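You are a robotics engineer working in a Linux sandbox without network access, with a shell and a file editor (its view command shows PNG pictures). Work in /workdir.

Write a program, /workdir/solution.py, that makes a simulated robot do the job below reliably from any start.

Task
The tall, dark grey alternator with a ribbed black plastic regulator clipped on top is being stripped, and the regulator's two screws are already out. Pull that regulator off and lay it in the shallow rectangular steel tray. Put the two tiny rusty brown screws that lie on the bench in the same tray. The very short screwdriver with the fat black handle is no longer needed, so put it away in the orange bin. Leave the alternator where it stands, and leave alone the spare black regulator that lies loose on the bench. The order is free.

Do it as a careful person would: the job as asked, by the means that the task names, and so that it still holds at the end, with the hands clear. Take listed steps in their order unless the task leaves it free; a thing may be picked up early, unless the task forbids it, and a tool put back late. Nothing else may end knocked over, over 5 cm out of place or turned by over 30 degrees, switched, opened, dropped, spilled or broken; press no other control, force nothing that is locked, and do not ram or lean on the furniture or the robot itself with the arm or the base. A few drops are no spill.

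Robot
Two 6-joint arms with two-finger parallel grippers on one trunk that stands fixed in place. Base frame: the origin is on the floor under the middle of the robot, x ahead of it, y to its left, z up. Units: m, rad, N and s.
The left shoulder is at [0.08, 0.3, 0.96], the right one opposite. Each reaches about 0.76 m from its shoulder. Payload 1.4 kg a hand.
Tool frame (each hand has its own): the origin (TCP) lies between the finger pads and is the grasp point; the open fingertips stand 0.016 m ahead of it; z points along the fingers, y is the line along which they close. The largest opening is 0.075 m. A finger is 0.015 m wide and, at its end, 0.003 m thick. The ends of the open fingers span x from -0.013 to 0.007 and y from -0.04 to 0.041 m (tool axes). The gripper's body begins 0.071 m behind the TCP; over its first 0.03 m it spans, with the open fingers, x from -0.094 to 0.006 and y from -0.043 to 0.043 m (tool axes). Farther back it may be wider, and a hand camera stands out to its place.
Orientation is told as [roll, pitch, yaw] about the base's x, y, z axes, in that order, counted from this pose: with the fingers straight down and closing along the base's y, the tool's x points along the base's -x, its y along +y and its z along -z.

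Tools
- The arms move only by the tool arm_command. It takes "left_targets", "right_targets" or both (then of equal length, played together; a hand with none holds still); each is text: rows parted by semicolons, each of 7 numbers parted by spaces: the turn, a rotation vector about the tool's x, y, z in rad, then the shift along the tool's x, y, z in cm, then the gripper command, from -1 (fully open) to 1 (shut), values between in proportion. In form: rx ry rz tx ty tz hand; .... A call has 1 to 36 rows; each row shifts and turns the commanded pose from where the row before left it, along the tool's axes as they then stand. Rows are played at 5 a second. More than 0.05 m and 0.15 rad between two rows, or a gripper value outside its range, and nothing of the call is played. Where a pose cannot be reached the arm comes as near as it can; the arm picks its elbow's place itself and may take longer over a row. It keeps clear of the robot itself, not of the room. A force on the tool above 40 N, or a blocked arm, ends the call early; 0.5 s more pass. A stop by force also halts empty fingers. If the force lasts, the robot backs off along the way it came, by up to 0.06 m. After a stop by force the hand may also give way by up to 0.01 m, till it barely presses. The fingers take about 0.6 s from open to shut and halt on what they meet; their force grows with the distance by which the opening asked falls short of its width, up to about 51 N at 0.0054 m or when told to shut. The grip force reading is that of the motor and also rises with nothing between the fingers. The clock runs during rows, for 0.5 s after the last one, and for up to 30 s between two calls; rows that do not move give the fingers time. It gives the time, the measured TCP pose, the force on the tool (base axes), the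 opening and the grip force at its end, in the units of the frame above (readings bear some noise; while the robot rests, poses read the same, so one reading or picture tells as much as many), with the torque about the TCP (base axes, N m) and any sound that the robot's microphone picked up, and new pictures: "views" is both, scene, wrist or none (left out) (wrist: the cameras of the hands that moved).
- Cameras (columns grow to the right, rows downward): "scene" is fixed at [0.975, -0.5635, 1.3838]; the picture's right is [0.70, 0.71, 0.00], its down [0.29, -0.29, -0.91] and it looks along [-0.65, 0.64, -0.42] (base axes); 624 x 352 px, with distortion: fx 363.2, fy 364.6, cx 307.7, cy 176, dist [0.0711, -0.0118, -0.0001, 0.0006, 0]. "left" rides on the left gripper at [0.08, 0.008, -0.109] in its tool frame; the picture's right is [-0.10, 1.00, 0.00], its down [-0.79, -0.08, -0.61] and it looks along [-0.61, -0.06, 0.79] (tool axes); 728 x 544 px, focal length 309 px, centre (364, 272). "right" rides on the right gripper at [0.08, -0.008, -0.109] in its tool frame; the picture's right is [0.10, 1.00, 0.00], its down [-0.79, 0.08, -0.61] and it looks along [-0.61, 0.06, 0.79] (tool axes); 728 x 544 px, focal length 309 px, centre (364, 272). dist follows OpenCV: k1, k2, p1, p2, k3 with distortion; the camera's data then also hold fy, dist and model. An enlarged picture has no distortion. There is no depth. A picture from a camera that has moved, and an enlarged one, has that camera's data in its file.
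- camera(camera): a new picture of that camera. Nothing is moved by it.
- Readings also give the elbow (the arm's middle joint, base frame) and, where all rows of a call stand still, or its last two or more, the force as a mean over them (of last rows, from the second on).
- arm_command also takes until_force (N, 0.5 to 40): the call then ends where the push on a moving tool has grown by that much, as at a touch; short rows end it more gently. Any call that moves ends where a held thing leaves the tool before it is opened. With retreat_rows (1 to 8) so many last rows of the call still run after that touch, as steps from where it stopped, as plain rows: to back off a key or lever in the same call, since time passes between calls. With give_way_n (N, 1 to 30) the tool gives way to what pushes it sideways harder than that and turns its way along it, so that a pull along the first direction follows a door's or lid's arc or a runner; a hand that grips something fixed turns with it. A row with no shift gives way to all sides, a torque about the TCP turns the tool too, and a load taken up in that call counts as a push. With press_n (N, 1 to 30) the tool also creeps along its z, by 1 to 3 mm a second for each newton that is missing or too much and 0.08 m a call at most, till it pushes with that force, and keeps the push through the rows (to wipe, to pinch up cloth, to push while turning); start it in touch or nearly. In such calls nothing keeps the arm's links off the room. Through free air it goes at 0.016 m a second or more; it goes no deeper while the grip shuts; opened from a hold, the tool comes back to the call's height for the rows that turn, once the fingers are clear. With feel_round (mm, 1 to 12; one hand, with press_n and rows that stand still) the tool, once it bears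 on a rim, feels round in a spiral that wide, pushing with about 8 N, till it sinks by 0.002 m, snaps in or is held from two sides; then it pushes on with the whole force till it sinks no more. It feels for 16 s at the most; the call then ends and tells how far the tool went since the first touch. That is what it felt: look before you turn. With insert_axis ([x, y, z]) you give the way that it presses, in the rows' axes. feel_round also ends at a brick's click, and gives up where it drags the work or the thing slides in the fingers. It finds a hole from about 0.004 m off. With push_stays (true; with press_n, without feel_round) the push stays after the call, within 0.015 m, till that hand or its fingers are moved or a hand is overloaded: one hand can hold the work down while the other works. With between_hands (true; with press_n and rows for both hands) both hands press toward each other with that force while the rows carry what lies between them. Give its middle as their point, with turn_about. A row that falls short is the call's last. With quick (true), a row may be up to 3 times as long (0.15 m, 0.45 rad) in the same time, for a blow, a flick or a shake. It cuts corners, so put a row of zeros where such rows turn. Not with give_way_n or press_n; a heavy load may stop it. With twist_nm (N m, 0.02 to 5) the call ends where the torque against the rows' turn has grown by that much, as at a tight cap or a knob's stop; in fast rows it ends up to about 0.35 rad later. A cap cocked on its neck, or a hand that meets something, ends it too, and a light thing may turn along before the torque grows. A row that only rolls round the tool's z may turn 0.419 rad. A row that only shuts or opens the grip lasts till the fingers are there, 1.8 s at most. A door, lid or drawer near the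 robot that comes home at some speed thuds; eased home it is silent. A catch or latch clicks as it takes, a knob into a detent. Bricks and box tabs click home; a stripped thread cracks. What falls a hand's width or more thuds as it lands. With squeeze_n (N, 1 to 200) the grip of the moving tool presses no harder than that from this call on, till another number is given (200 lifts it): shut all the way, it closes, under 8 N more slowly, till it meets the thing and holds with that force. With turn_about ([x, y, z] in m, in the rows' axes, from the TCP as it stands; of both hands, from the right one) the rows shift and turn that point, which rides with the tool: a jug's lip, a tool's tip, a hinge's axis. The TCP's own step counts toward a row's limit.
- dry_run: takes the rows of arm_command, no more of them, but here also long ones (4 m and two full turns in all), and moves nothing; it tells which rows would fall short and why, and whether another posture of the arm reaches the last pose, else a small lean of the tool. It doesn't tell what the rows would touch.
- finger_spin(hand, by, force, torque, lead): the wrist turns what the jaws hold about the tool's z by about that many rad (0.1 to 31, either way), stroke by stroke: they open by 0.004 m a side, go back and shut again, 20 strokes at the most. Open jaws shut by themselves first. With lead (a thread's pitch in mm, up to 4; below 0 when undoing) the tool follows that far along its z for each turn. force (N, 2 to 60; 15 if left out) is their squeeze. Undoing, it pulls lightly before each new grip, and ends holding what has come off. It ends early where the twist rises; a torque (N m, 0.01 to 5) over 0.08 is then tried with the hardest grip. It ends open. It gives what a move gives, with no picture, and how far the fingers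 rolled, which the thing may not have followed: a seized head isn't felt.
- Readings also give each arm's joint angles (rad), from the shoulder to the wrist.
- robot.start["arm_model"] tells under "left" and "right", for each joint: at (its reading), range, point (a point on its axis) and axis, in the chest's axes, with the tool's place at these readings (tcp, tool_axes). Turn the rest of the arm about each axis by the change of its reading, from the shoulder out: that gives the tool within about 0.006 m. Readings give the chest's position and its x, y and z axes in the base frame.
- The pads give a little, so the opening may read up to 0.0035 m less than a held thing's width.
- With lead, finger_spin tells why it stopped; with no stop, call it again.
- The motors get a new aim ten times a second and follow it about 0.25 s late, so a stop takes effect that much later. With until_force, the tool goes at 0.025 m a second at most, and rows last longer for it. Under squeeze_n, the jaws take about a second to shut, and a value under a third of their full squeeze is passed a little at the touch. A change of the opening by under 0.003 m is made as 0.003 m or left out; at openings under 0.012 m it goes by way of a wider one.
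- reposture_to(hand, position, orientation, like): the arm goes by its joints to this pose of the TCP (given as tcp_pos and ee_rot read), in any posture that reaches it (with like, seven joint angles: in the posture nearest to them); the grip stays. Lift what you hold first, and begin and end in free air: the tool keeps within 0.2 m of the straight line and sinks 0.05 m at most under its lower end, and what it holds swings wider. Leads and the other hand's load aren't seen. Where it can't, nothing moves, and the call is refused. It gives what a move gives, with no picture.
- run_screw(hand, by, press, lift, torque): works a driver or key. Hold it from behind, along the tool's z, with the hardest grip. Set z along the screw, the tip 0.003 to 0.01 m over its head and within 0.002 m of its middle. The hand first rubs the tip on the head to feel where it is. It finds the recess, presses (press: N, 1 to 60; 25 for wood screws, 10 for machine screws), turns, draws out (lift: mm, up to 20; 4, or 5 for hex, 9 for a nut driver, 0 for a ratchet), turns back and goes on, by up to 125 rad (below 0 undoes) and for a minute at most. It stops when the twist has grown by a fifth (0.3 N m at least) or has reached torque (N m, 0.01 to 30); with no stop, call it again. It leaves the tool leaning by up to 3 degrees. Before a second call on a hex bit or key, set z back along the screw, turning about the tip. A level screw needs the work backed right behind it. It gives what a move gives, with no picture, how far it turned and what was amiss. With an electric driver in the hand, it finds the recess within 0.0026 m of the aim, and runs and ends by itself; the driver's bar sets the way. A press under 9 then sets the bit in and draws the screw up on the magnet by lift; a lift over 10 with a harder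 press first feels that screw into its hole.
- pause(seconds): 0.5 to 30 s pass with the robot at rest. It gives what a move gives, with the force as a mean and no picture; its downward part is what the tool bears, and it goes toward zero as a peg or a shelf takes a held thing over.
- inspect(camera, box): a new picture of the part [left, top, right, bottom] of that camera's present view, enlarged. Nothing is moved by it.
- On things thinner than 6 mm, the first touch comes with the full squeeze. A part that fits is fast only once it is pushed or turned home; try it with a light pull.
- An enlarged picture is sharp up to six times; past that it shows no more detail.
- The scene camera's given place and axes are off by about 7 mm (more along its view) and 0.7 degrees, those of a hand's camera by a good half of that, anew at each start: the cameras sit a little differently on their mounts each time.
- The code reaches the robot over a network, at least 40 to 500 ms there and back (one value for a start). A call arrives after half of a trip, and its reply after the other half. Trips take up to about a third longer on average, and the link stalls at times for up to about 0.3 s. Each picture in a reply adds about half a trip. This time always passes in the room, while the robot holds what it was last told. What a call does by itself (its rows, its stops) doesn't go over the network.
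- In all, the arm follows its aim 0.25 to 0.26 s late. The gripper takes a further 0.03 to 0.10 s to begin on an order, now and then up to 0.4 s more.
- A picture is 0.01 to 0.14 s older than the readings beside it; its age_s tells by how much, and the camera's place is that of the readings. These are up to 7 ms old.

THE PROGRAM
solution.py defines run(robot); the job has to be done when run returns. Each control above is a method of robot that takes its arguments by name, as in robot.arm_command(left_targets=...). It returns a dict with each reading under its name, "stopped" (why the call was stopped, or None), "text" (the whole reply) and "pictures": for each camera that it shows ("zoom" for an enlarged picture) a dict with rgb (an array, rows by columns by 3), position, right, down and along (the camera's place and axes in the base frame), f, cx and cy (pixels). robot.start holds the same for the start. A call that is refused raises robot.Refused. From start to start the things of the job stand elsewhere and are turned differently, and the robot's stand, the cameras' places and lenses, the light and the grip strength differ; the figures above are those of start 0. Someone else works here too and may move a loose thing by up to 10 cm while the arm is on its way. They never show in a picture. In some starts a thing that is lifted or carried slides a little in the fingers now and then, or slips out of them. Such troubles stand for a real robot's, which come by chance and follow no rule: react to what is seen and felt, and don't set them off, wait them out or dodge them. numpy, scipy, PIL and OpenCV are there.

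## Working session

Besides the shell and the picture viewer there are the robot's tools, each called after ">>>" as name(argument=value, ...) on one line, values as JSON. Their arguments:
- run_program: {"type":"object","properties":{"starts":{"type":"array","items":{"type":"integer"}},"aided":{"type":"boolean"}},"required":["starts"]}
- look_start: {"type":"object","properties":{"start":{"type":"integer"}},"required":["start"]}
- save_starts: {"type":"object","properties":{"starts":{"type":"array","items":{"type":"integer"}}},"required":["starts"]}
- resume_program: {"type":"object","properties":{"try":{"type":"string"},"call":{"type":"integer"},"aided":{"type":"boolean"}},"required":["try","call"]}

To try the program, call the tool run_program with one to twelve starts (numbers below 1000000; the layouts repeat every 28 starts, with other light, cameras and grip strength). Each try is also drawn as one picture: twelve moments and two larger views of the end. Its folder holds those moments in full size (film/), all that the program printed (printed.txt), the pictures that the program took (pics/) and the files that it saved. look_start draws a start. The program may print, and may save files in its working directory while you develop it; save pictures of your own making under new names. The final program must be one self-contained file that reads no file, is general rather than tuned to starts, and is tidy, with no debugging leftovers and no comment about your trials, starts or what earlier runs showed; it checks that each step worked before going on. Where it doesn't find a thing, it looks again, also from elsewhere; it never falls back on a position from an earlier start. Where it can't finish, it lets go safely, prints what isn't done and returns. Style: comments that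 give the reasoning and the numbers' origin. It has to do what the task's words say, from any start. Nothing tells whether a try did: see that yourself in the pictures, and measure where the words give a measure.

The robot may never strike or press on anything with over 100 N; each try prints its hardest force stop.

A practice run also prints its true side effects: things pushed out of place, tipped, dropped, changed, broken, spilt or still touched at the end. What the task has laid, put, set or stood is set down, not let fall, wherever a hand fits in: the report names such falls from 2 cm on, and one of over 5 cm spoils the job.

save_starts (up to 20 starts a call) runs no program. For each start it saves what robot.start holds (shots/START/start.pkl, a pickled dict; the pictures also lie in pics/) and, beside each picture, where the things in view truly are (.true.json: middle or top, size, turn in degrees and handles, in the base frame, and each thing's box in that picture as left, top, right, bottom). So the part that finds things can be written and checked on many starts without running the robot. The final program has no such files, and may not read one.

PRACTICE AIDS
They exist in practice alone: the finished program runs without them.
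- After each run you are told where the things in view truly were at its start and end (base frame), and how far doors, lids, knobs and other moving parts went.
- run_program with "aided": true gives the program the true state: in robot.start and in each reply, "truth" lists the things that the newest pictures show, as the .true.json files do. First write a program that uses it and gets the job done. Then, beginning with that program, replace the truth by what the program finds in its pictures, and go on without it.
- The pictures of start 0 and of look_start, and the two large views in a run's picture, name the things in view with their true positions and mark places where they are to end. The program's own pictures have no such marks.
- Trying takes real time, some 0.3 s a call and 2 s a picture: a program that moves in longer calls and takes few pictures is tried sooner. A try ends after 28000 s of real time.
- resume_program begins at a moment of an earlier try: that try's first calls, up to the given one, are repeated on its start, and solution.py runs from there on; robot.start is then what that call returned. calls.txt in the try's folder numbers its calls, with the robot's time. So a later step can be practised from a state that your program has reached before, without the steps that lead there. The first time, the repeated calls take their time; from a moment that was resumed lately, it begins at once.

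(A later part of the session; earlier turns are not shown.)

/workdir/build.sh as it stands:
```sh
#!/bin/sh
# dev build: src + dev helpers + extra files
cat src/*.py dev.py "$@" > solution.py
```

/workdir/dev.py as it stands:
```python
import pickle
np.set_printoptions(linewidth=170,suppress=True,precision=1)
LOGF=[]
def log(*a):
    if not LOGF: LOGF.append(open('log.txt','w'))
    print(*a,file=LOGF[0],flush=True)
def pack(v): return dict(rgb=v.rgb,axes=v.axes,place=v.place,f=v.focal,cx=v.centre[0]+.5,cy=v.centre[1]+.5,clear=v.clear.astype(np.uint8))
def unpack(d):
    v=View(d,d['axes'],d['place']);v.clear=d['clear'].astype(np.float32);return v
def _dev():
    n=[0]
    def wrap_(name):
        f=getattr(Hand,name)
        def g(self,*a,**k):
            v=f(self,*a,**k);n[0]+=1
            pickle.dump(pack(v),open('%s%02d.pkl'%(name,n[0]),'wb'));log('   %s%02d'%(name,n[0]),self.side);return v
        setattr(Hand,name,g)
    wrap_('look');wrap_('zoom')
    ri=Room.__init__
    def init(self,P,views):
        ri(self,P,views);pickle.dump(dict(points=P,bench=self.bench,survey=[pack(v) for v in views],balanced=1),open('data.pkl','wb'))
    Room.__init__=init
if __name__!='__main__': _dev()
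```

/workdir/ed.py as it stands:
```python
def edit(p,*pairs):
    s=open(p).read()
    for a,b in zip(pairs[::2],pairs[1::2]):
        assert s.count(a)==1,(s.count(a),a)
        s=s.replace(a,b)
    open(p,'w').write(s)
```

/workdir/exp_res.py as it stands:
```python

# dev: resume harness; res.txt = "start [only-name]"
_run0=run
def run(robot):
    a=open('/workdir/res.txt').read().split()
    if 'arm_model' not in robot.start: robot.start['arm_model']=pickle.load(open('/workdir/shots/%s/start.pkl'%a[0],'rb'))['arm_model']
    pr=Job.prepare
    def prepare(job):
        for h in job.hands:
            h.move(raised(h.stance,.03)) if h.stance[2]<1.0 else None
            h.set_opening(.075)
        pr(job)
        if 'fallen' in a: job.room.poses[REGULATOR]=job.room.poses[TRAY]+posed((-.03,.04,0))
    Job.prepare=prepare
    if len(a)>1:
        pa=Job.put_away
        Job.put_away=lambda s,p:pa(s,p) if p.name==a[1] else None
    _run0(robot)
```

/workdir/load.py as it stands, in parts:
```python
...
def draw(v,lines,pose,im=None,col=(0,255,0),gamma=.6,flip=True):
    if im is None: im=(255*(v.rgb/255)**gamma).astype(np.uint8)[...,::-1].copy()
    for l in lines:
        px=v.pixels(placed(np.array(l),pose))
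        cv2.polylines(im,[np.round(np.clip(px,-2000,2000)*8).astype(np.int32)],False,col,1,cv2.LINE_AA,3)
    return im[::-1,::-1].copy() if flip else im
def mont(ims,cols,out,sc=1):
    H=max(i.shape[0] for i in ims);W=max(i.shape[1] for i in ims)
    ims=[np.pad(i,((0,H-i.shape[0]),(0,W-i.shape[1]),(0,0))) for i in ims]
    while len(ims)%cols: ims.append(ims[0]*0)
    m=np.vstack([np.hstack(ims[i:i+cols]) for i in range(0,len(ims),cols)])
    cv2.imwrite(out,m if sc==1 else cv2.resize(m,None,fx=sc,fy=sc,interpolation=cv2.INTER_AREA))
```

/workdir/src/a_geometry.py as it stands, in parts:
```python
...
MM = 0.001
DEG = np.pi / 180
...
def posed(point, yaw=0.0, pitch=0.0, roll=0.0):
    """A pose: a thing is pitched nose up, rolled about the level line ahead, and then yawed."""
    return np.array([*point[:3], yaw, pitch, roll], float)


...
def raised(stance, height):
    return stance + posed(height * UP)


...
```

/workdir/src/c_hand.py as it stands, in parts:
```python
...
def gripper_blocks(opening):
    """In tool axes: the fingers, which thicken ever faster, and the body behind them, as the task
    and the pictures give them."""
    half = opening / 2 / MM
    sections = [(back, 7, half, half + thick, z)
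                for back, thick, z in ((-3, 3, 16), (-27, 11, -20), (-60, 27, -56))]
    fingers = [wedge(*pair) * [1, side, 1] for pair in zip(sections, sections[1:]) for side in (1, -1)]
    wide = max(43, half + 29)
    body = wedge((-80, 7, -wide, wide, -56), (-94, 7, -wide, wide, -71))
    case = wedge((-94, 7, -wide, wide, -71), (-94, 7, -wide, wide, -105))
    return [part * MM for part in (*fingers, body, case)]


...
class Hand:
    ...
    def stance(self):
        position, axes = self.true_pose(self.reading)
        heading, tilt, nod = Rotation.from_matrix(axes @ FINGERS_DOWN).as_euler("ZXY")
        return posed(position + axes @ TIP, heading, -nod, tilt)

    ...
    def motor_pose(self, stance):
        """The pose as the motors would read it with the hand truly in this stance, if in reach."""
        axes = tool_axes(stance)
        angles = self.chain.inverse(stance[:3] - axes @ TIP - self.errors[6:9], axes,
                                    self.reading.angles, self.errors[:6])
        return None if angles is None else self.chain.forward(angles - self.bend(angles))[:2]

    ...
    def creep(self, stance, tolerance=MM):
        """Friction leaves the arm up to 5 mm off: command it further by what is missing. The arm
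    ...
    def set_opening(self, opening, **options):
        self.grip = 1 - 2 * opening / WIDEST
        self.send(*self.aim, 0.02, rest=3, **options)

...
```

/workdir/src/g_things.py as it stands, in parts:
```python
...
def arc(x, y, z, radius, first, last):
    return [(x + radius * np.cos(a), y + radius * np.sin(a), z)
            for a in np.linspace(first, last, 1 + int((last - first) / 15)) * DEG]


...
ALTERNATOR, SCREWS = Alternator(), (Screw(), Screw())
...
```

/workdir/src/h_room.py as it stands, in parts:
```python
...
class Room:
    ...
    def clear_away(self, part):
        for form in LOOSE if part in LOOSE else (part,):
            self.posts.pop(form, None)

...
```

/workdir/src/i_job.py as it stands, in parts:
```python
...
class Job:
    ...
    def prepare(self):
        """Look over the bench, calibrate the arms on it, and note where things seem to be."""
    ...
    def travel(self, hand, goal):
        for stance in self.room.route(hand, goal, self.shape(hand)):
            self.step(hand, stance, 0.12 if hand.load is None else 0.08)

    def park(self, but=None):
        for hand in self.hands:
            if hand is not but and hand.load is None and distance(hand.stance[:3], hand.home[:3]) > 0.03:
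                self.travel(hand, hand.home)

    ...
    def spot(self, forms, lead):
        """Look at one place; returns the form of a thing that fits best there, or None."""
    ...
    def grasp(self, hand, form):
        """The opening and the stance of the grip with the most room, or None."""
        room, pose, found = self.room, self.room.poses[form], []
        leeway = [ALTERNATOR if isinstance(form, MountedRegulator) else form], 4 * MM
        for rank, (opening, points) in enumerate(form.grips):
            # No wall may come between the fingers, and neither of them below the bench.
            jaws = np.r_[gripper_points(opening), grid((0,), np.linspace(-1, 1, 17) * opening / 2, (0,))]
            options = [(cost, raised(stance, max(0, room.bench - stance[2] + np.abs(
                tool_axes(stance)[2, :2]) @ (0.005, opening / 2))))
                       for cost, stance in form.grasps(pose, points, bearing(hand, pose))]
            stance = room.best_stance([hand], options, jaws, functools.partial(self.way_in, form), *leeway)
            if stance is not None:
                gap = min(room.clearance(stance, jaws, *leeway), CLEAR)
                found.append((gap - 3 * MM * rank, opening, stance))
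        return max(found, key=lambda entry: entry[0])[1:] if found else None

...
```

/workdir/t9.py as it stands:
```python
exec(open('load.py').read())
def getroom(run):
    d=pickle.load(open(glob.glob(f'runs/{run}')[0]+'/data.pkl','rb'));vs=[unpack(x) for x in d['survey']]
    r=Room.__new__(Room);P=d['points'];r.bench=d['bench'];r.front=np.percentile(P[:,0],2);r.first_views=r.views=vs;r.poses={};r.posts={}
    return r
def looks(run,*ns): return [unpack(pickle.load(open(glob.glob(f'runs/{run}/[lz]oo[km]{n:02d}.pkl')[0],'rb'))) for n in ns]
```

```bash
cd /workdir; grep -v -e 'find steel' -e 'find orange' runs/023_start15/log.txt | sed -n '54,400p' | grep -v -e 'look[0-9]' -e ' 9[678][0-9]\.[0-9 ] ' | cut -c1-130 | head -70
```

```text
  stance right (array([515.4, -43.7, 960.4,  29.4,  40. ,   0. ]), 'room 52.6')
  stance right (array([506.3,  -8.2, 960.4,  -0.6,  40. ,   0. ]), 'room 43.4')
  find screw 3 1.19 [578  -9 876] [0 0 0] | 0.95 [574 -11 880] [0 0 0] | 0.44 [ 577 -147  876] [0 0 0]
  stance right (array([581.8,  -8.4, 877. ,   9.3,  75. ,   0. ]), 'room 1.5')
  stance right (array([581.8,  -8.4, 877. ,   9.3,  75. ,   0. ]), 'room 1.5')
  route 16 2
   step right [539.7 -24.  895.7   8.4  71.8   0. ] [0.1 4.8 2.5] 23.9 [-0.9  0.3  3.5]
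   step right [544.3 -14.5 889.3   9.3  75.    0. ] [ 1.8 -0.6  2.8] 23.9 [ 0.2 -0.7  2.7]
   creep [ 35.7   6.7 -15.1] [-1.1 -0.2 -2.5] [ 0.2 -0.7  2.7]
   creep [29.6  2.3 -2.6] [2.3 1.4 2.8] [-3.1 -2.2  1.7]
   creep [23.8 -2.2 -2. ] [ 2.7 -0.4  1. ] [-3.8 -2.2  0.2]
   creep [23.1 -2.6 -1.5] [ 7.7 -1.8 -0.4] [-10.7  -5.8   3.6]
   creep [22.8 -2.6 -1.7] [ 8.9 -4.  -1.7] [-11.5  -4.6   4.7]
   creep [22.8 -2.5 -1.6] [ 8.9 -6.2 -3.2] [-9.6 -1.   5.6]
   creep [22.7 -2.4 -1.3] [ 8.8 -8.4 -4.6] [-8.9 -2.   4.1]
   step right [544.3 -14.5 889.3   9.3  75.    0. ] [ 2.2  0.1 -8.7] 23.9 [ 3.5  1.7 -1.4]
TROUBLE the fingers met something at the screw
== screw
  stance right (array([545.8, -63.3, 966.3,  59.3,  35. ,   0. ]), 'room 50.6')
  route 24 3
   step right [536.3 -28.3 905.1  23.4  63.1  -0.1] [ -4.5   1.9 -12.8] 23.9 [-4.6 -1.8 -2.4]
   step right [536.  -45.7 935.7  41.4  49.   -0.1] [-1.7  3.3  1.2] 23.9 [-7.5 -2.5 -1.2]
  stance right (array([516.3, -43.6, 960.4,  29.3,  40. ,   0. ]), 'room 51.9')
  stance right (array([507.3,  -8.2, 960.4,  -0.7,  40. ,   0. ]), 'room 42.3')
  find screw 3 1.22 [579  -8 876] [0 0 0] | 1.03 [574 -11 880] [0 0 0] | 0.41 [ 577 -147  876] [0 0 0]
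  stance right (array([582.8,  -7.4, 877. ,   9.4,  75. ,   0. ]), 'room 1.0')
  stance right (array([582.8,  -7.4, 877. ,   9.4,  75. ,   0. ]), 'room 1.0')
  route 23 2
   step right [537.2 -22.5 892.2   7.5  68.6   0. ] [1.8 5.2 4.5] 23.9 [0.7 0.9 3.2]
   step right [545.3 -13.5 889.3   9.4  75.    0. ] [1.8 0.2 2. ] 23.9 [-1.2 -0.2  3.5]
   creep [ 35.7   6.  -14.3] [-1.1 -1.  -1.7] [-1.2 -0.2  3.5]
   creep [30.5  1.9 -2.9] [3.  0.5 1.8] [-3.6 -2.7  2.1]
   creep [24.9 -2.1 -1.8] [ 2.5 -0.4  0.1] [-4.  -3.4  0.9]
   creep [24.4 -2.2 -1.3] [ 8.5 -2.4 -1.1] [-12.   -5.3   4. ]
   creep [24.1 -2.4 -1.5] [ 8.7 -4.4 -2.5] [-12.4  -4.5   3.8]
   creep [24.1 -2.4 -1.4] [ 8.9 -6.5 -3.7] [-10.3  -3.2   4.8]
   creep [23.8 -2.  -1.5] [ 8.9 -8.5 -4.7] [-11.4  -1.9   6.2]
   creep [23.7 -2.  -1.3] [ 8.9 -9.  -5.9] [-11.6  -1.3   7.6]
   creep [23.6 -2.  -1.2] [ 8.9 -9.1 -7.1] [-11.7  -1.2   6.5]
   step right [545.3 -13.5 889.3   9.4  75.    0. ] [ 1.8 -0.3 -8.7] 23.9 [ 5.5  3.1 -2.3]
TROUBLE the fingers met something at the screw
== screw
  stance right (array([ 522. , -129.8,  979.8,  -12.5,   25. ,    0. ]), 'room 50.0')
  route 24 2
   step right [529.  -50.4 913.7   2.1  57.9  -0.1] [ -5.5   1.6 -12.3] 23.9 [-1.1  0.1 -4.7]
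  stance right (array([ 523. , -153.8,  979.8,   17.5,   25. ,    0. ]), 'room 38.4')
  stance right (array([ 536. , -174.1,  979.8,   47.5,   25. ,    0. ]), 'room 37.6')
  find screw 3 1.27 [ 565 -141  880] [0 0 0] | 1.09 [ 567 -141  876] [0 0 0] | 0.36 [684 -74 880] [0 0 0]
== screw
  stance right (array([546.8, -62.3, 966.3,  59.4,  35. ,   0. ]), 'room 49.7')
  stance right (array([517.4, -42.7, 960.4,  29.4,  40. ,   0. ]), 'room 51.2')
  stance right (array([508.3,  -7.2, 960.4,  -0.6,  40. ,   0. ]), 'room 41.4')
  find screw 3 1.20 [578  -9 876] [0 0 0] | 1.00 [574 -11 880] [0 0 0] | 0.41 [ 578 -147  876] [0 0 0]
  stance right (array([581.8,  -8.4, 877. ,   9.3,  75. ,   0. ]), 'room 1.5')
  stance right (array([581.8,  -8.4, 877. ,   9.3,  75. ,   0. ]), 'room 1.5')
  route 17 2
   step right [539.4 -23.8 895.7   8.4  71.8   0. ] [0.5 4.7 4.1] 23.7 [0.6 1.8 1.7]
   step right [544.3 -14.5 889.3   9.3  75.   -0. ] [1.8 0.2 2.1] 23.7 [ 1.6 -0.5  4. ]
   creep [ 35.7   6.  -14.4] [-1.1 -1.  -1.8] [ 1.6 -0.5  4. ]
   creep [30.3  1.8 -3.4] [2.7 0.7 1.4] [-3.7 -2.6  1.9]
   creep [24.4 -2.7 -1.9] [ 2.5 -1.1 -0.4] [-4.  -2.3  2.1]
   creep [23.4 -2.8 -1.4] [ 7.8 -3.6 -1.6] [-12.4  -6.1   3.6]
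   creep [23.2 -2.9 -1.6] [ 8.9 -6.1 -2.9] [-10.   -4.    4.7]
   creep [23.2 -2.8 -1.4] [ 8.9 -8.5 -4.3] [-9.4 -1.9  4.6]
   step right [544.3 -14.5 889.3   9.3  75.    0. ] [ 2.6  0.3 -8.9] 23.7 [ 3.5  2.3 -1.6]
TROUBLE the fingers met something at the screw
== screw
  stance right (array([545.8, -63.3, 966.3,  59.3,  35. ,   0. ]), 'room 50.6')
  route 26 2
   step right [526.5 -34.8 917.2  30.6  57.4  -0.1] [ -3.7   2.1 -12.4] 23.7 [ 3.   1.1 -3. ]
```

```bash
cd /workdir; cat > t30.py <<'E'
exec(open('t9.py').read())
ims=[]
for run,n in (('021_start15',17),('021_start15',25)):
    room=getroom(run);v=looks(run,n)[0]
    im=cv2.resize(draw(v,[],None,flip=False,gamma=.5),None,fx=1,fy=1)
    for r,z in ((11.5,35.5),(4.5,35.5)):
        im=draw(v,[np.array(arc(0,0,z,r,0,360))*MM],posed((.5555,-.015,room.bench)),im,flip=False)
    im=draw(v,[[(room.front,-.1,room.bench),(room.front,.1,room.bench)]],np.zeros(6),im,(0,0,255),flip=False)
    ims.append(im[::-1,::-1][:420])
mont(ims,2,'v/a.png',.85)
E
python3 t30.py
```

```text
(no output)
```

View /workdir/v/a.png

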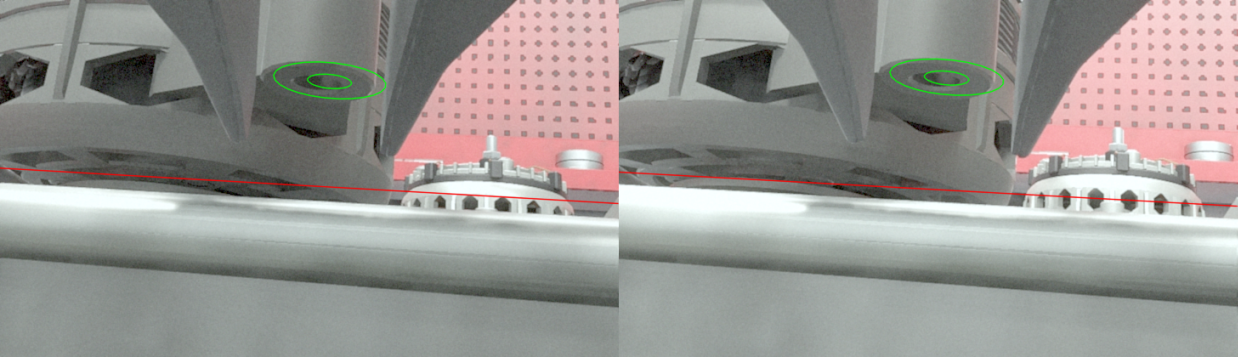

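```bash
cd /workdir; cat > exp_probe.py <<'E'

def run(robot):
    robot.start['arm_model']=pickle.load(open('/workdir/shots/15/start.pkl','rb'))['arm_model']
    job=Job(robot);job.prepare();room=job.room;hand=job.hands[1];S=SCREWS[0]
    job.spot([S],np.array([.577,-.008,.88]));p=room.poses[S].copy();room.clear_away(S);room.clear_away(SCREWS[1])
    print('screw',p*1e3,'lug',np.array(room.posts[ALTERNATOR][6])*1e3,room.bench,room.front)
    for op,h,l,t,dy in ((0,10,87,0,-.006),(0,10,75,0,-.006),(0,10,60,0,-.006),(.022,-8,87,0,0),(.022,5,87,0,0)):
        hand.set_opening(op)
        st=posed((p[0]+.002,p[1]+dy,room.bench+.0055),h*DEG,l*DEG,t*DEG)
        top=st-posed(.05*np.array([np.cos(h*DEG),np.sin(h*DEG),-.25]))
        job.travel(hand,top);hand.creep(raised(top,-.0125),.002)
        hand.creep(st);print(op,h,l,'stop',hand.stance[:3]*1e3-[0,0,room.bench*1e3],hand.stance[3:]/DEG,hand.reading.force)
        hand.creep(raised(top,-.008),.003)
    job.park()
E
./build.sh exp_probe.py
```

```text
(no output)
```

>>> resume_program(try="020_start15", call=40)

```text
start 15: the program crashed; ended at 182 s after 25 calls; force stops 0; side effects: none; picture: runs/024_start15/film.png
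truly, at the start (base frame, m): worn regulator middle [0.598, 0.036, 1.022], turned -78.0 degrees; steel parts tray top [0.61, -0.125, 0.883], turned 0.0 degrees; regulator screw middle [0.509, -0.112, 0.886], turned -130.0 degrees; steel parts tray middle [0.61, -0.125, 0.891], turned 0.0 degrees; regulator screw middle [0.515, -0.077, 0.886], turned -129.0 degrees; stubby screwdriver middle [0.645, 0.237, 0.896], turned -90.0 degrees; orange parts bin middle [0.59, -0.25, 0.915], turned 0.0 degrees; red test lead middle [0.501, 0.185, 0.831]; black test lead middle [0.501, 0.154, 0.806]; red test probe middle [0.534, 0.151, 0.885], turned -22.0 degrees; red tool tin middle [0.571, 0.413, 0.892], turned -19.0 degrees; cross-peen hammer middle [0.56, -0.535, 0.894], turned -102.0 degrees; multimeter dial middle [0.653, 0.312, 0.915], turned to 0.0 degrees (shut -100.0, open 100.0); red tin lid middle [0.591, 0.469, 0.892], turned to 180.0 degrees (shut 0.0, open 180.0); digital multimeter middle [0.662, 0.313, 0.901], turned -86.0 degrees; black test probe middle [0.569, 0.089, 0.885], turned -26.0 degrees
truly, at the end (base frame, m): worn regulator middle [0.598, 0.036, 1.022], turned -78.0 degrees; steel parts tray top [0.61, -0.125, 0.883], turned 0.0 degrees; regulator screw middle [0.509, -0.112, 0.886], turned -130.0 degrees; steel parts tray middle [0.61, -0.125, 0.891], turned 0.0 degrees; regulator screw middle [0.577, -0.008, 0.884], turned -63.0 degrees; stubby screwdriver middle [0.645, 0.237, 0.896], turned -90.0 degrees; orange parts bin middle [0.59, -0.25, 0.915], turned 0.0 degrees; dirty alternator middle [0.625, 0.042, 0.956], turned -78.0 degrees; black test probe middle [0.569, 0.089, 0.885], turned -26.0 degrees; red test probe middle [0.534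, 0.151, 0.885], turned -22.0 degrees; black test lead middle [0.501, 0.154, 0.806]; red test lead middle [0.501, 0.185, 0.831]; vented cover middle [0.739, -0.005, 0.891], turned -82.0 degrees; spare regulator middle [0.687, 0.166, 0.894], turned -138.0 degrees; wrench direction switch middle [0.769, 0.133, 1.038], slid to -0.003 (shut -0.003, open 0.003); cordless impact wrench middle [0.769, 0.143, 1.013], turned 105.0 degrees
truly, parts that move: multimeter dial turns from -100 (shut) to 100 (open) degrees: 0 at the start, 0 to 0 on the way, 0 at the end; red tin lid turns from 0 (shut) to 180 (open) degrees: 180 at the start, 180 to 180 on the way, 180 at the end; wrench direction switch slides from -3 (shut) to 3 (open) mm: -3 at the start, -3 to -3 on the way, -3 at the end; wrench socket turns from 0 (shut) to 360 (open) degrees: 0 at the start, 0 to 0 on the way, 0 at the end; wrench trigger slides from 0 (shut) to 7 (open) mm: -0 at the start, -0 to -0 on the way, -0 at the end; small bench drawer slides from 0 (shut) to 320 (open) mm: 0 at the start, 0 to 0 on the way, 0 at the end
screw [ 511.  -114.   877.9    0.     0.     0. ] lug [555.  -15.1  12.   35.   59. ] 0.8738972921911737 0.49153457715020166
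Traceback (most recent call last):
  File "solution.py", line 1662, in run
    job.travel(hand,top);hand.creep(raised(top,-.0125),.002)
    ~~~~~~~~~~^^^^^^^^^^
  File "solution.py", line 1291, in travel
    self.step(hand, stance, 0.12 if hand.load is None else 0.08)
    ~~~~~~~~~^^^^^^^^^^^^^^^^^^^^^^^^^^^^^^^^^^^^^^^^^^^^^^^^^^^
  File "solution.py", line 1283, in step
    stopped = hand.move(stance, speed)["stopped"]
              ~~~~~~~~~^^^^^^^^^^^^^^^
  File "solution.py", line 407, in move
    raise Trouble(f"the {self.side} arm does not reach {np.round(stance[:3], 3)}")
<run_path>.Trouble: the right arm does not reach [ 0.5 -0.1  0.9]
```

```bash
cd /workdir; python3 - <<'E'
from ed import edit
edit('exp_probe.py','job.spot([S],np.array([.577,-.008,.88]));p=room.poses[S].copy();','p=np.array([.5785,-.0085,0]);',
'        hand.set_opening(op)\n','',
'        job.travel(hand,top);','''        if hand.motor_pose(top) is None or hand.motor_pose(st) is None: print('no reach',h,l);continue
        if hand.stance[2]>1: job.travel(hand,posed((.5,-.03,.95),.1,.8))
        hand.set_opening(op);job.travel(hand,top);''')
E
./build.sh exp_probe.py
```

```text
(no output)
```

>>> resume_program(try="020_start15", call=40)

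```text
start 15: the program ran to its end; ended at 303 s after 130 calls; force stops 0; side effects: none; picture: runs/025_start15/film.png
truly, at the start (base frame, m): worn regulator middle [0.598, 0.036, 1.022], turned -78.0 degrees; steel parts tray top [0.61, -0.125, 0.883], turned 0.0 degrees; regulator screw middle [0.509, -0.112, 0.886], turned -130.0 degrees; steel parts tray middle [0.61, -0.125, 0.891], turned 0.0 degrees; regulator screw middle [0.515, -0.077, 0.886], turned -129.0 degrees; stubby screwdriver middle [0.645, 0.237, 0.896], turned -90.0 degrees; orange parts bin middle [0.59, -0.25, 0.915], turned 0.0 degrees; red test lead middle [0.501, 0.185, 0.831]; black test lead middle [0.501, 0.154, 0.806]; red test probe middle [0.534, 0.151, 0.885], turned -22.0 degrees; red tool tin middle [0.571, 0.413, 0.892], turned -19.0 degrees; cross-peen hammer middle [0.56, -0.535, 0.894], turned -102.0 degrees; multimeter dial middle [0.653, 0.312, 0.915], turned to 0.0 degrees (shut -100.0, open 100.0); red tin lid middle [0.591, 0.469, 0.892], turned to 180.0 degrees (shut 0.0, open 180.0); digital multimeter middle [0.662, 0.313, 0.901], turned -86.0 degrees; black test probe middle [0.569, 0.089, 0.885], turned -26.0 degrees
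truly, at the end (base frame, m): worn regulator middle [0.598, 0.036, 1.022], turned -78.0 degrees; steel parts tray top [0.61, -0.125, 0.883], turned 0.0 degrees; regulator screw middle [0.509, -0.112, 0.886], turned -130.0 degrees; steel parts tray middle [0.61, -0.125, 0.891], turned 0.0 degrees; regulator screw middle [0.577, -0.008, 0.884], turned -63.0 degrees; stubby screwdriver middle [0.645, 0.237, 0.896], turned -90.0 degrees; orange parts bin middle [0.59, -0.25, 0.915], turned 0.0 degrees; red test probe middle [0.534, 0.151, 0.885], turned -22.0 degrees; red tool tin middle [0.571, 0.413, 0.892], turned -19.0 degrees; red test lead middle [0.501, 0.185, 0.831]; cross-peen hammer middle [0.56, -0.535, 0.894], turned -102.0 degrees; black test lead middle [0.494, 0.153, 0.808]; multimeter dial middle [0.653, 0.312, 0.915], turned to 0.0 degrees (shut -100.0, open 100.0); red tin lid middle [0.591, 0.469, 0.892], turned to 180.0 degrees (shut 0.0, open 180.0); digital multimeter middle [0.662, 0.313, 0.901], turned -86.0 degrees; black test probe middle [0.572, 0.086, 0.885], turned -32.0 degrees
truly, parts that move: multimeter dial turns from -100 (shut) to 100 (open) degrees: 0 at the start, 0 to 0 on the way, 0 at the end; red tin lid turns from 0 (shut) to 180 (open) degrees: 180 at the start, 180 to 180 on the way, 180 at the end; wrench direction switch slides from -3 (shut) to 3 (open) mm: -3 at the start, -3 to -3 on the way, -3 at the end; wrench socket turns from 0 (shut) to 360 (open) degrees: 0 at the start, 0 to 0 on the way, 0 at the end; wrench trigger slides from 0 (shut) to 7 (open) mm: -0 at the start, -0 to -0 on the way, -0 at the end; small bench drawer slides from 0 (shut) to 320 (open) mm: 0 at the start, 0 to 0 on the way, 0 at the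 end; battery release button slides from 0 (shut) to 2 (open) mm: -0 at the start, -0 to -0 on the way, -0 at the end
screw [578.5  -8.5   0. ] lug [552.8 -15.9  12.   35.   59. ] 0.8723199850392386 0.4918985474782626
0 10 87 stop [571.4 -14.6   4.7] [ 9.6 87.5  0.8] [-14.   -6.5   4.9]
0 10 75 stop [561.2 -13.4   4.7] [10.1 75.9  0.9] [-13.2  -4.    3.7]
0 10 60 stop [550.6 -11.1   5.1] [10.2 60.2  0.3] [-10.5  -2.7   3.2]
0.022 -8 87 stop [574.2  -8.8   4.9] [-9.2 87.8  1.8] [-11.5  -4.8   3. ]
0.022 5 87 stop [574.3  -8.7   5.2] [ 4.5 87.5  0.8] [-10.7  -3.8   4. ]
```

```bash
cd /workdir; python3 - <<'E'
from ed import edit
edit('src/c_hand.py','''((-3, 3, 16), (-27, 11, -20), (-60, 27, -56))''','''((-3, 3, 16), (-33, 11, -20), (-63, 27, -56))''')
edit('src/i_job.py','else form], 4 * MM','else form], 3 * MM')
E
grep -n -e 'find screw ' -e '==' -e TROUBLE runs/017_start11/log.txt | head -12 | cut -c1-110; grep -n -e inspect runs/017_start11/calls.txt | head; echo "11 screw" > res.txt;  ./build.sh exp_res.py
```

```text
8:  find screw 14 0.91 [468 -53 887] 0 | 0.87 [ 451 -142  887] 0 | 0.38 [627 -80 887] 0
9:  find screw 14 0.87 [ 451 -142  887] 0 | 0.38 [627 -80 887] 0 | 0.35 [596 -80 887] 0
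10:== screw
21:  find screw 3 1.35 [467 -53 887] 0 | 0.21 [426  58 887] 0 | 0.19 [616 105 887] 0
29:  find screw 1 0.42 [494 -24 887] 0 | 0.29 [508 -17 887] 0 | 0.18 [520 -68 887] 0
40:  find screw 3 0.77 [502 -18 887] 0 | 0.33 [594 -79 887] 0 | 0.26 [621 -83 887] 0
42:TROUBLE the right hand finds no room at the screw
43:== screw
54:  find screw 3 1.24 [503 -17 887] 0 | 0.36 [627 -80 887] 0 | 0.33 [599 -79 887] 0
57:TROUBLE no hand gets at the screw
58:== screw
69:  find screw 3 1.18 [503 -17 887] 0 | 0.35 [629 -79 887] 0 | 0.22 [589 -80 887] 0
28:28 79.5 s inspect
56:56 113.7 s inspect
195:195 317.1 s inspect
```

>>> resume_program(try="017_start11", call=34)

```text
start 11: the program ran to its end; ended at 311 s after 113 calls; force stops 0; side effects: none; picture: runs/026_start11/film.png
truly, at the start (base frame, m): worn regulator middle [0.548, 0.036, 1.022], turned -78.0 degrees; steel parts tray top [0.56, -0.125, 0.883], turned 0.0 degrees; regulator screw middle [0.454, -0.138, 0.886], turned -144.0 degrees; steel parts tray middle [0.56, -0.125, 0.891], turned 0.0 degrees; regulator screw middle [0.47, -0.05, 0.886], turned -90.0 degrees; stubby screwdriver middle [0.595, 0.237, 0.896], turned -90.0 degrees; orange parts bin middle [0.54, -0.25, 0.915], turned 0.0 degrees; red test lead middle [0.451, 0.185, 0.831]; red tool tin middle [0.521, 0.413, 0.892], turned -19.0 degrees; black test lead middle [0.451, 0.154, 0.806]; red test probe middle [0.484, 0.151, 0.885], turned -22.0 degrees; digital multimeter middle [0.612, 0.313, 0.901], turned -86.0 degrees; red tin lid middle [0.541, 0.469, 0.892], turned to 180.0 degrees (shut 0.0, open 180.0); black test probe middle [0.519, 0.089, 0.885], turned -26.0 degrees; cross-peen hammer middle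 [0.51, -0.535, 0.894], turned -102.0 degrees; spare regulator middle [0.637, 0.166, 0.894], turned -138.0 degrees
truly, at the end (base frame, m): worn regulator middle [0.548, 0.036, 1.022], turned -78.0 degrees; steel parts tray top [0.56, -0.125, 0.883], turned 0.0 degrees; regulator screw middle [0.514, -0.141, 0.89], turned -165.0 degrees; steel parts tray middle [0.56, -0.125, 0.891], turned 0.0 degrees; regulator screw middle [0.518, -0.103, 0.888], turned -91.0 degrees; stubby screwdriver middle [0.595, 0.237, 0.896], turned -90.0 degrees; orange parts bin middle [0.54, -0.25, 0.915], turned 0.0 degrees; red tool tin middle [0.521, 0.413, 0.892], turned -19.0 degrees; red test probe middle [0.484, 0.151, 0.885], turned -22.0 degrees; cross-peen hammer middle [0.51, -0.535, 0.894], turned -102.0 degrees; red test lead middle [0.451, 0.185, 0.831]; red tin lid middle [0.541, 0.469, 0.892], turned to 180.0 degrees (shut 0.0, open 180.0); digital multimeter middle [0.612, 0.313, 0.901], turned -86.0 degrees; black test lead middle [0.451, 0.154, 0.806]; wrench socket middle [0.687, 0.263, 1.07], turned to 0.0 degrees (shut 0.0, open 360.0); black test probe middle [0.519, 0.089, 0.885], turned -26.0 degrees
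truly, parts that move: red tin lid turns from 0 (shut) to 180 (open) degrees: 180 at the start, 180 to 180 on the way, 180 at the end; small bench drawer slides from 0 (shut) to 320 (open) mm: 0 at the start, 0 to 0 on the way, 0 at the end; multimeter dial turns from -100 (shut) to 100 (open) degrees: 0 at the start, 0 to 0 on the way, 0 at the end; wrench socket turns from 0 (shut) to 360 (open) degrees: 0 at the start, 0 to 0 on the way, 0 at the end; yellow hold button slides from 0 (shut) to 2 (open) mm: -0 at the start, -0 to -0 on the way, -0 at the end; wrench trigger slides from 0 (shut) to 7 (open) mm: -0 at the start, -0 to -0 on the way, -0 at the end; wrench direction switch slides from -3 (shut) to 3 (open) mm: -3 at the start, -3 to -3 on the way, -3 at the end
```

```bash
cd /workdir; grep -v -e 'find steel' -e 'find orange' runs/026_start11/log.txt | grep -v -e 'look[0-9]' -e ' 9[678][0-9]\.[0-9 ] ' | cut -c1-130 | head -80
```

```text
calibrated 564 0.25
bench 0.8782
  find regulator on the alternator 14 0.09 [ 702 -260 1020] [149   0   0] | 0.08 [ 689 -305 1014] [-23   0   0] | 0.07 [ 684  172 
  find screwdriver 14 0.72 [570 229 894] [0 0 0] | 0.23 [465 428 894] [-22   0   0] | 0.13 [ 564 -175  894] [1 0 0]
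  find screw 14 0.86 [ 461 -136  886] [0 0 0] | 0.85 [ 463 -136  882] [0 0 0] | 0.42 [636 -73 886] [0 0 0]
  find screw 14 0.42 [636 -73 886] [0 0 0] | 0.41 [514 -11 886] [0 0 0] | 0.40 [517  -9 882] [0 0 0]
  find regulator on the alternator 14 0.13 [ 541   38 1020] [13  0  0] | 0.10 [ 683 -260 1019] [-30   0   0] | 0.05 [ 454 -505 101
  stance right (array([ 505.2,  -38.9, 1091. ,   65.1,   50. ,    0. ]), 'room 150.4')
   step right [ 505.2  -38.9 1091.    65.1   50.     0. ] [ 0.2 -3.9 -0.1] 75.0 [-9.3 -3.7 -7.7]
  stance right (array([ 477.1,   -7.2, 1098.1,   35.1,   45. ,    0. ]), 'room 197.9')
   step right [ 477.1   -7.2 1098.1   35.1   45.     0. ] [ 2.8 -0.8 -6.6] 75.0 [-2.6 -2.2 -3. ]
  stance right (array([ 456.8,   30. , 1091. ,    5.1,   50. ,    0. ]), 'room 201.2')
   step right [ 456.8   30.  1091.     5.1   50.     0. ] [ 2.6 -0.9 -0.6] 75.0 [-4.8 -6.3 -4.7]
  find regulator on the alternator 3 0.34 [ 539   35 1022] [12  0  0] | 0.11 [ 662  167 1020] [45  0  0] | 0.11 [ 675  137 1021] [
== screw
  stance right (array([ 432.8, -132.2,  992.4,   -7.7,   15. ,    0. ]), 'room 63.9')
   step right [ 432.8 -132.2  992.4   -7.7   15.     0. ] [2.3 3.7 2.5] 75.0 [-2.5 -0.7 -0.3]
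  stance right (array([ 434.6, -146.8,  992.4,   22.3,   15. ,    0. ]), 'room 51.0')
   step right [ 434.6 -146.8  992.4   22.3   15.     0. ] [-0.5  2.6 -6.4] 75.0 [-1.9  0.4 -0.9]
  stance right (array([ 443.6, -158.5,  992.4,   52.3,   15. ,    0. ]), 'room 46.5')
   step right [ 443.6 -158.5  992.4   52.3   15.     0. ] [-1.8  1.6 -0.4] 75.0 [-8.8 -1.3 -4.6]
  find screw 3 1.35 [ 460 -137  886] [0 0 0] | 1.32 [ 461 -136  882] [0 0 0] | 0.50 [511 -13 886] [0 0 0]
  stance right (array([ 462.8, -135.9,  880.4,   22.2,   27. ,    0. ]), 'room 12.9')
  stance right (array([ 462.8, -135.9,  880.4,   22.2,   27. ,    0. ]), 'room 12.9')
   step right [ 445.9 -142.7  916.1   22.2   27.     0. ] [ 0.3 -1.  -5.8] 24.3 [-2.  -2.1 -0.9]
   zoom08 right
  find screw 1 1.25 [ 466 -133  882] [0 0 0] | 1.25 [ 461 -135  886] [0 0 0] | 0.28 [ 505 -192  882] [0 0 0]
   sideways -1.0
   creep [  2.7   1.8 -10. ] [-0.1 -0.3 -2.5] [-4.1 -2.7  0.6]
   creep [ 0.3  0.2 -3.1] [-0.1 -0.4 -2.2] [-1.9 -1.6  1.4]
   creep [-0.5 -0.1 -2.8] [-0.7 -0.5 -4.7] [-0.3 -0.1  2.9]
   creep [-0.5 -0.2 -2.6] [-1.2 -0.7 -7.2] [2.5 0.1 5.3]
   creep [-0.5 -0.2 -2.1] [-1.6 -0.8 -8.9] [ 1.4 -1.2  6.5]
   creep [-0.5 -0.2 -2.1] [-2.  -0.9 -9. ] [1.7 0.4 5.6]
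   creep [-0.4 -0.2 -2.1] [-2.3 -1.1 -9. ] [1.6 0.3 6.2]
  grip 8.7 [-0.8 -0.5  3.3]
   lift [ -2.6  -1.  -11.5] 8.7 [ 2.8  1.3 -1.1]
  stance right (array([ 522.7, -139.9,  885.3,    0.5,   28.1,    0. ]), 'room 14.2')
  route 20 2
   step right [ 491.2 -137.9  926.4   11.1   26.9    0. ] [-3.   4.2 -1.1] 8.7 [-5.5 -2.4 -1.1]
   step right [ 522.7 -139.9  928.3    0.5   28.1    0. ] [-2.4  3.9 -0.6] 8.7 [-8.6 -3.8 -2.9]
   step right [ 522.7 -139.9  928.3    0.5   28.1    0. ] [-2.2  3.8 -0.4] 8.7 [-5.5 -2.5 -2.4]
   creep [  1.   -4.  -13.2] [ 0.9 -2.8 -4.6] [-0.4 -0.3  1.7]
   creep [-0.  -0.4 -8. ] [ 0.8 -2.6 -3.8] [1.6 2.  2.6]
   creep [-0.1 -0.1 -2.9] [ 0.6 -2.7 -3.9] [-1.7  0.   1.5]
   creep [-0.9 -0.4 -0.7] [-0.3 -3.3 -4.3] [1.4 1.  3. ]
   step right [ 522.7 -139.9  928.3    0.5   28.1    0. ] [ -2.   -0.8 -10.9] 18.7 [ 0.4 -0.9 -2.7]
== screw
  stance right (array([ 494.2, -168. ,  989.5,   49.3,   20. ,    0. ]), 'room 41.7')
  stance right (array([ 483.3, -151.9,  989.5,   19.3,   20. ,    0. ]), 'room 42.2')
  stance right (array([ 481.8, -132.5,  989.5,  -10.7,   20. ,    0. ]), 'room 49.6')
  find screw 3 1.32 [ 522 -137  886] [0 0 0] | 1.18 [ 524 -137  882] [0 0 0] | 0.53 [512 -11 886] [0 0 0]
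== screw
  stance right (array([ 580. , -143.4,  993.4,   51.5,   40. ,    0. ]), 'room 51.3')
   step right [ 580.  -143.4  993.4   51.5   40.     0. ] [-1.1  2.   1.8] 75.0 [0.9 0.9 1.6]
  stance right (array([577.3, -96.1, 976.3,  21.5,  35. ,   0. ]), 'room 25.6')
  stance right (array([ 557.3,  -89. , 1000.9,   11.5,   35. ,    0. ]), 'room 25.8')
   step right [ 557.3  -89.  1000.9   11.5   35.     0. ] [  0.9  -1.5 -14.9] 75.0 [-7.4 -3.8 -5.9]
  find screw 3 0.84 [511 -13 886] [0 0 0] | 0.81 [512  -8 882] [0 0 0] | 0.46 [637 -72 886] [0 0 0]
  stance right (array([514.5, -12.2, 885.6,  12.5,  81. ,   0. ]), 'room 7.1')
  stance right (array([514.5, -12.2, 885.6,  12.5,  81. ,   0. ]), 'room 7.1')
  route 31 2
   step right [484.8 -40.4 914.2  12.2  72.7  -0. ] [3.1 2.1 3.8] 25.1 [ 0.3 -0.1  3.4]
   step right [477.4 -20.4 898.   12.5  81.    0. ] [3.1 1.  2.1] 25.1 [-0.3 -0.1  3.3]
   creep [ 34.    7.2 -14.4] [-2.3 -1.7 -1.6] [-0.3 -0.1  3.3]
   creep [28.3  1.5 -2.4] [1.7 0.6 2.4] [-2.4 -2.1  1.9]
   creep [21.7 -0.3 -0.9] [ 2.5 -0.1  1.6] [-2.8 -1.8  2. ]
   creep [14.4 -0.2 -1.5] [ 1.7 -0.4  0.2] [-3.5 -2.8  2.7]
   creep [ 7.6 -0.5 -0.8] [ 2.2 -0.9 -0.5] [-2.9 -2.1  2. ]
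   creep [ 0.1  0.5 -0.6] [ 1.5 -0.3 -1.2] [-2.7 -2.   2.2]
  grip 8.6 [-1.8 -0.4  2.1]
   lift [ 2.6 -0.5 -7.8] 8.6 [ 2.2  1.3 -2.3]
  stance right (array([ 525.2, -102.7,  886.7,   10.5,   36.3,    0. ]), 'room 11.6')
  route 56 2
   step right [511.3 -77.5 937.5  11.   49.9  -0.2] [-1.3  1.5  0.5] 8.6 [-1.3  0.2 -0.1]
   step right [ 525.2 -102.7  929.7   10.5   36.3    0. ] [-3.3  1.7 -0.8] 8.6 [-9.4 -6.3 -3.5]
   creep [  0.3  -2.2 -12.1] [ 0.2 -1.3 -3.5] [0.6 0.7 0.8]
   creep [ 1.2 -1.1 -6. ] [ 1.3 -2.  -2.9] [-0.2  1.2  1.6]
   creep [ 0.  -0.2 -2.1] [ 1.2 -2.3 -4.4] [-0.5  0.1  2.1]
   creep [-0.2  0.  -0.2] [ 1.  -2.1 -4.4] [0.8 2.1 2.9]
```

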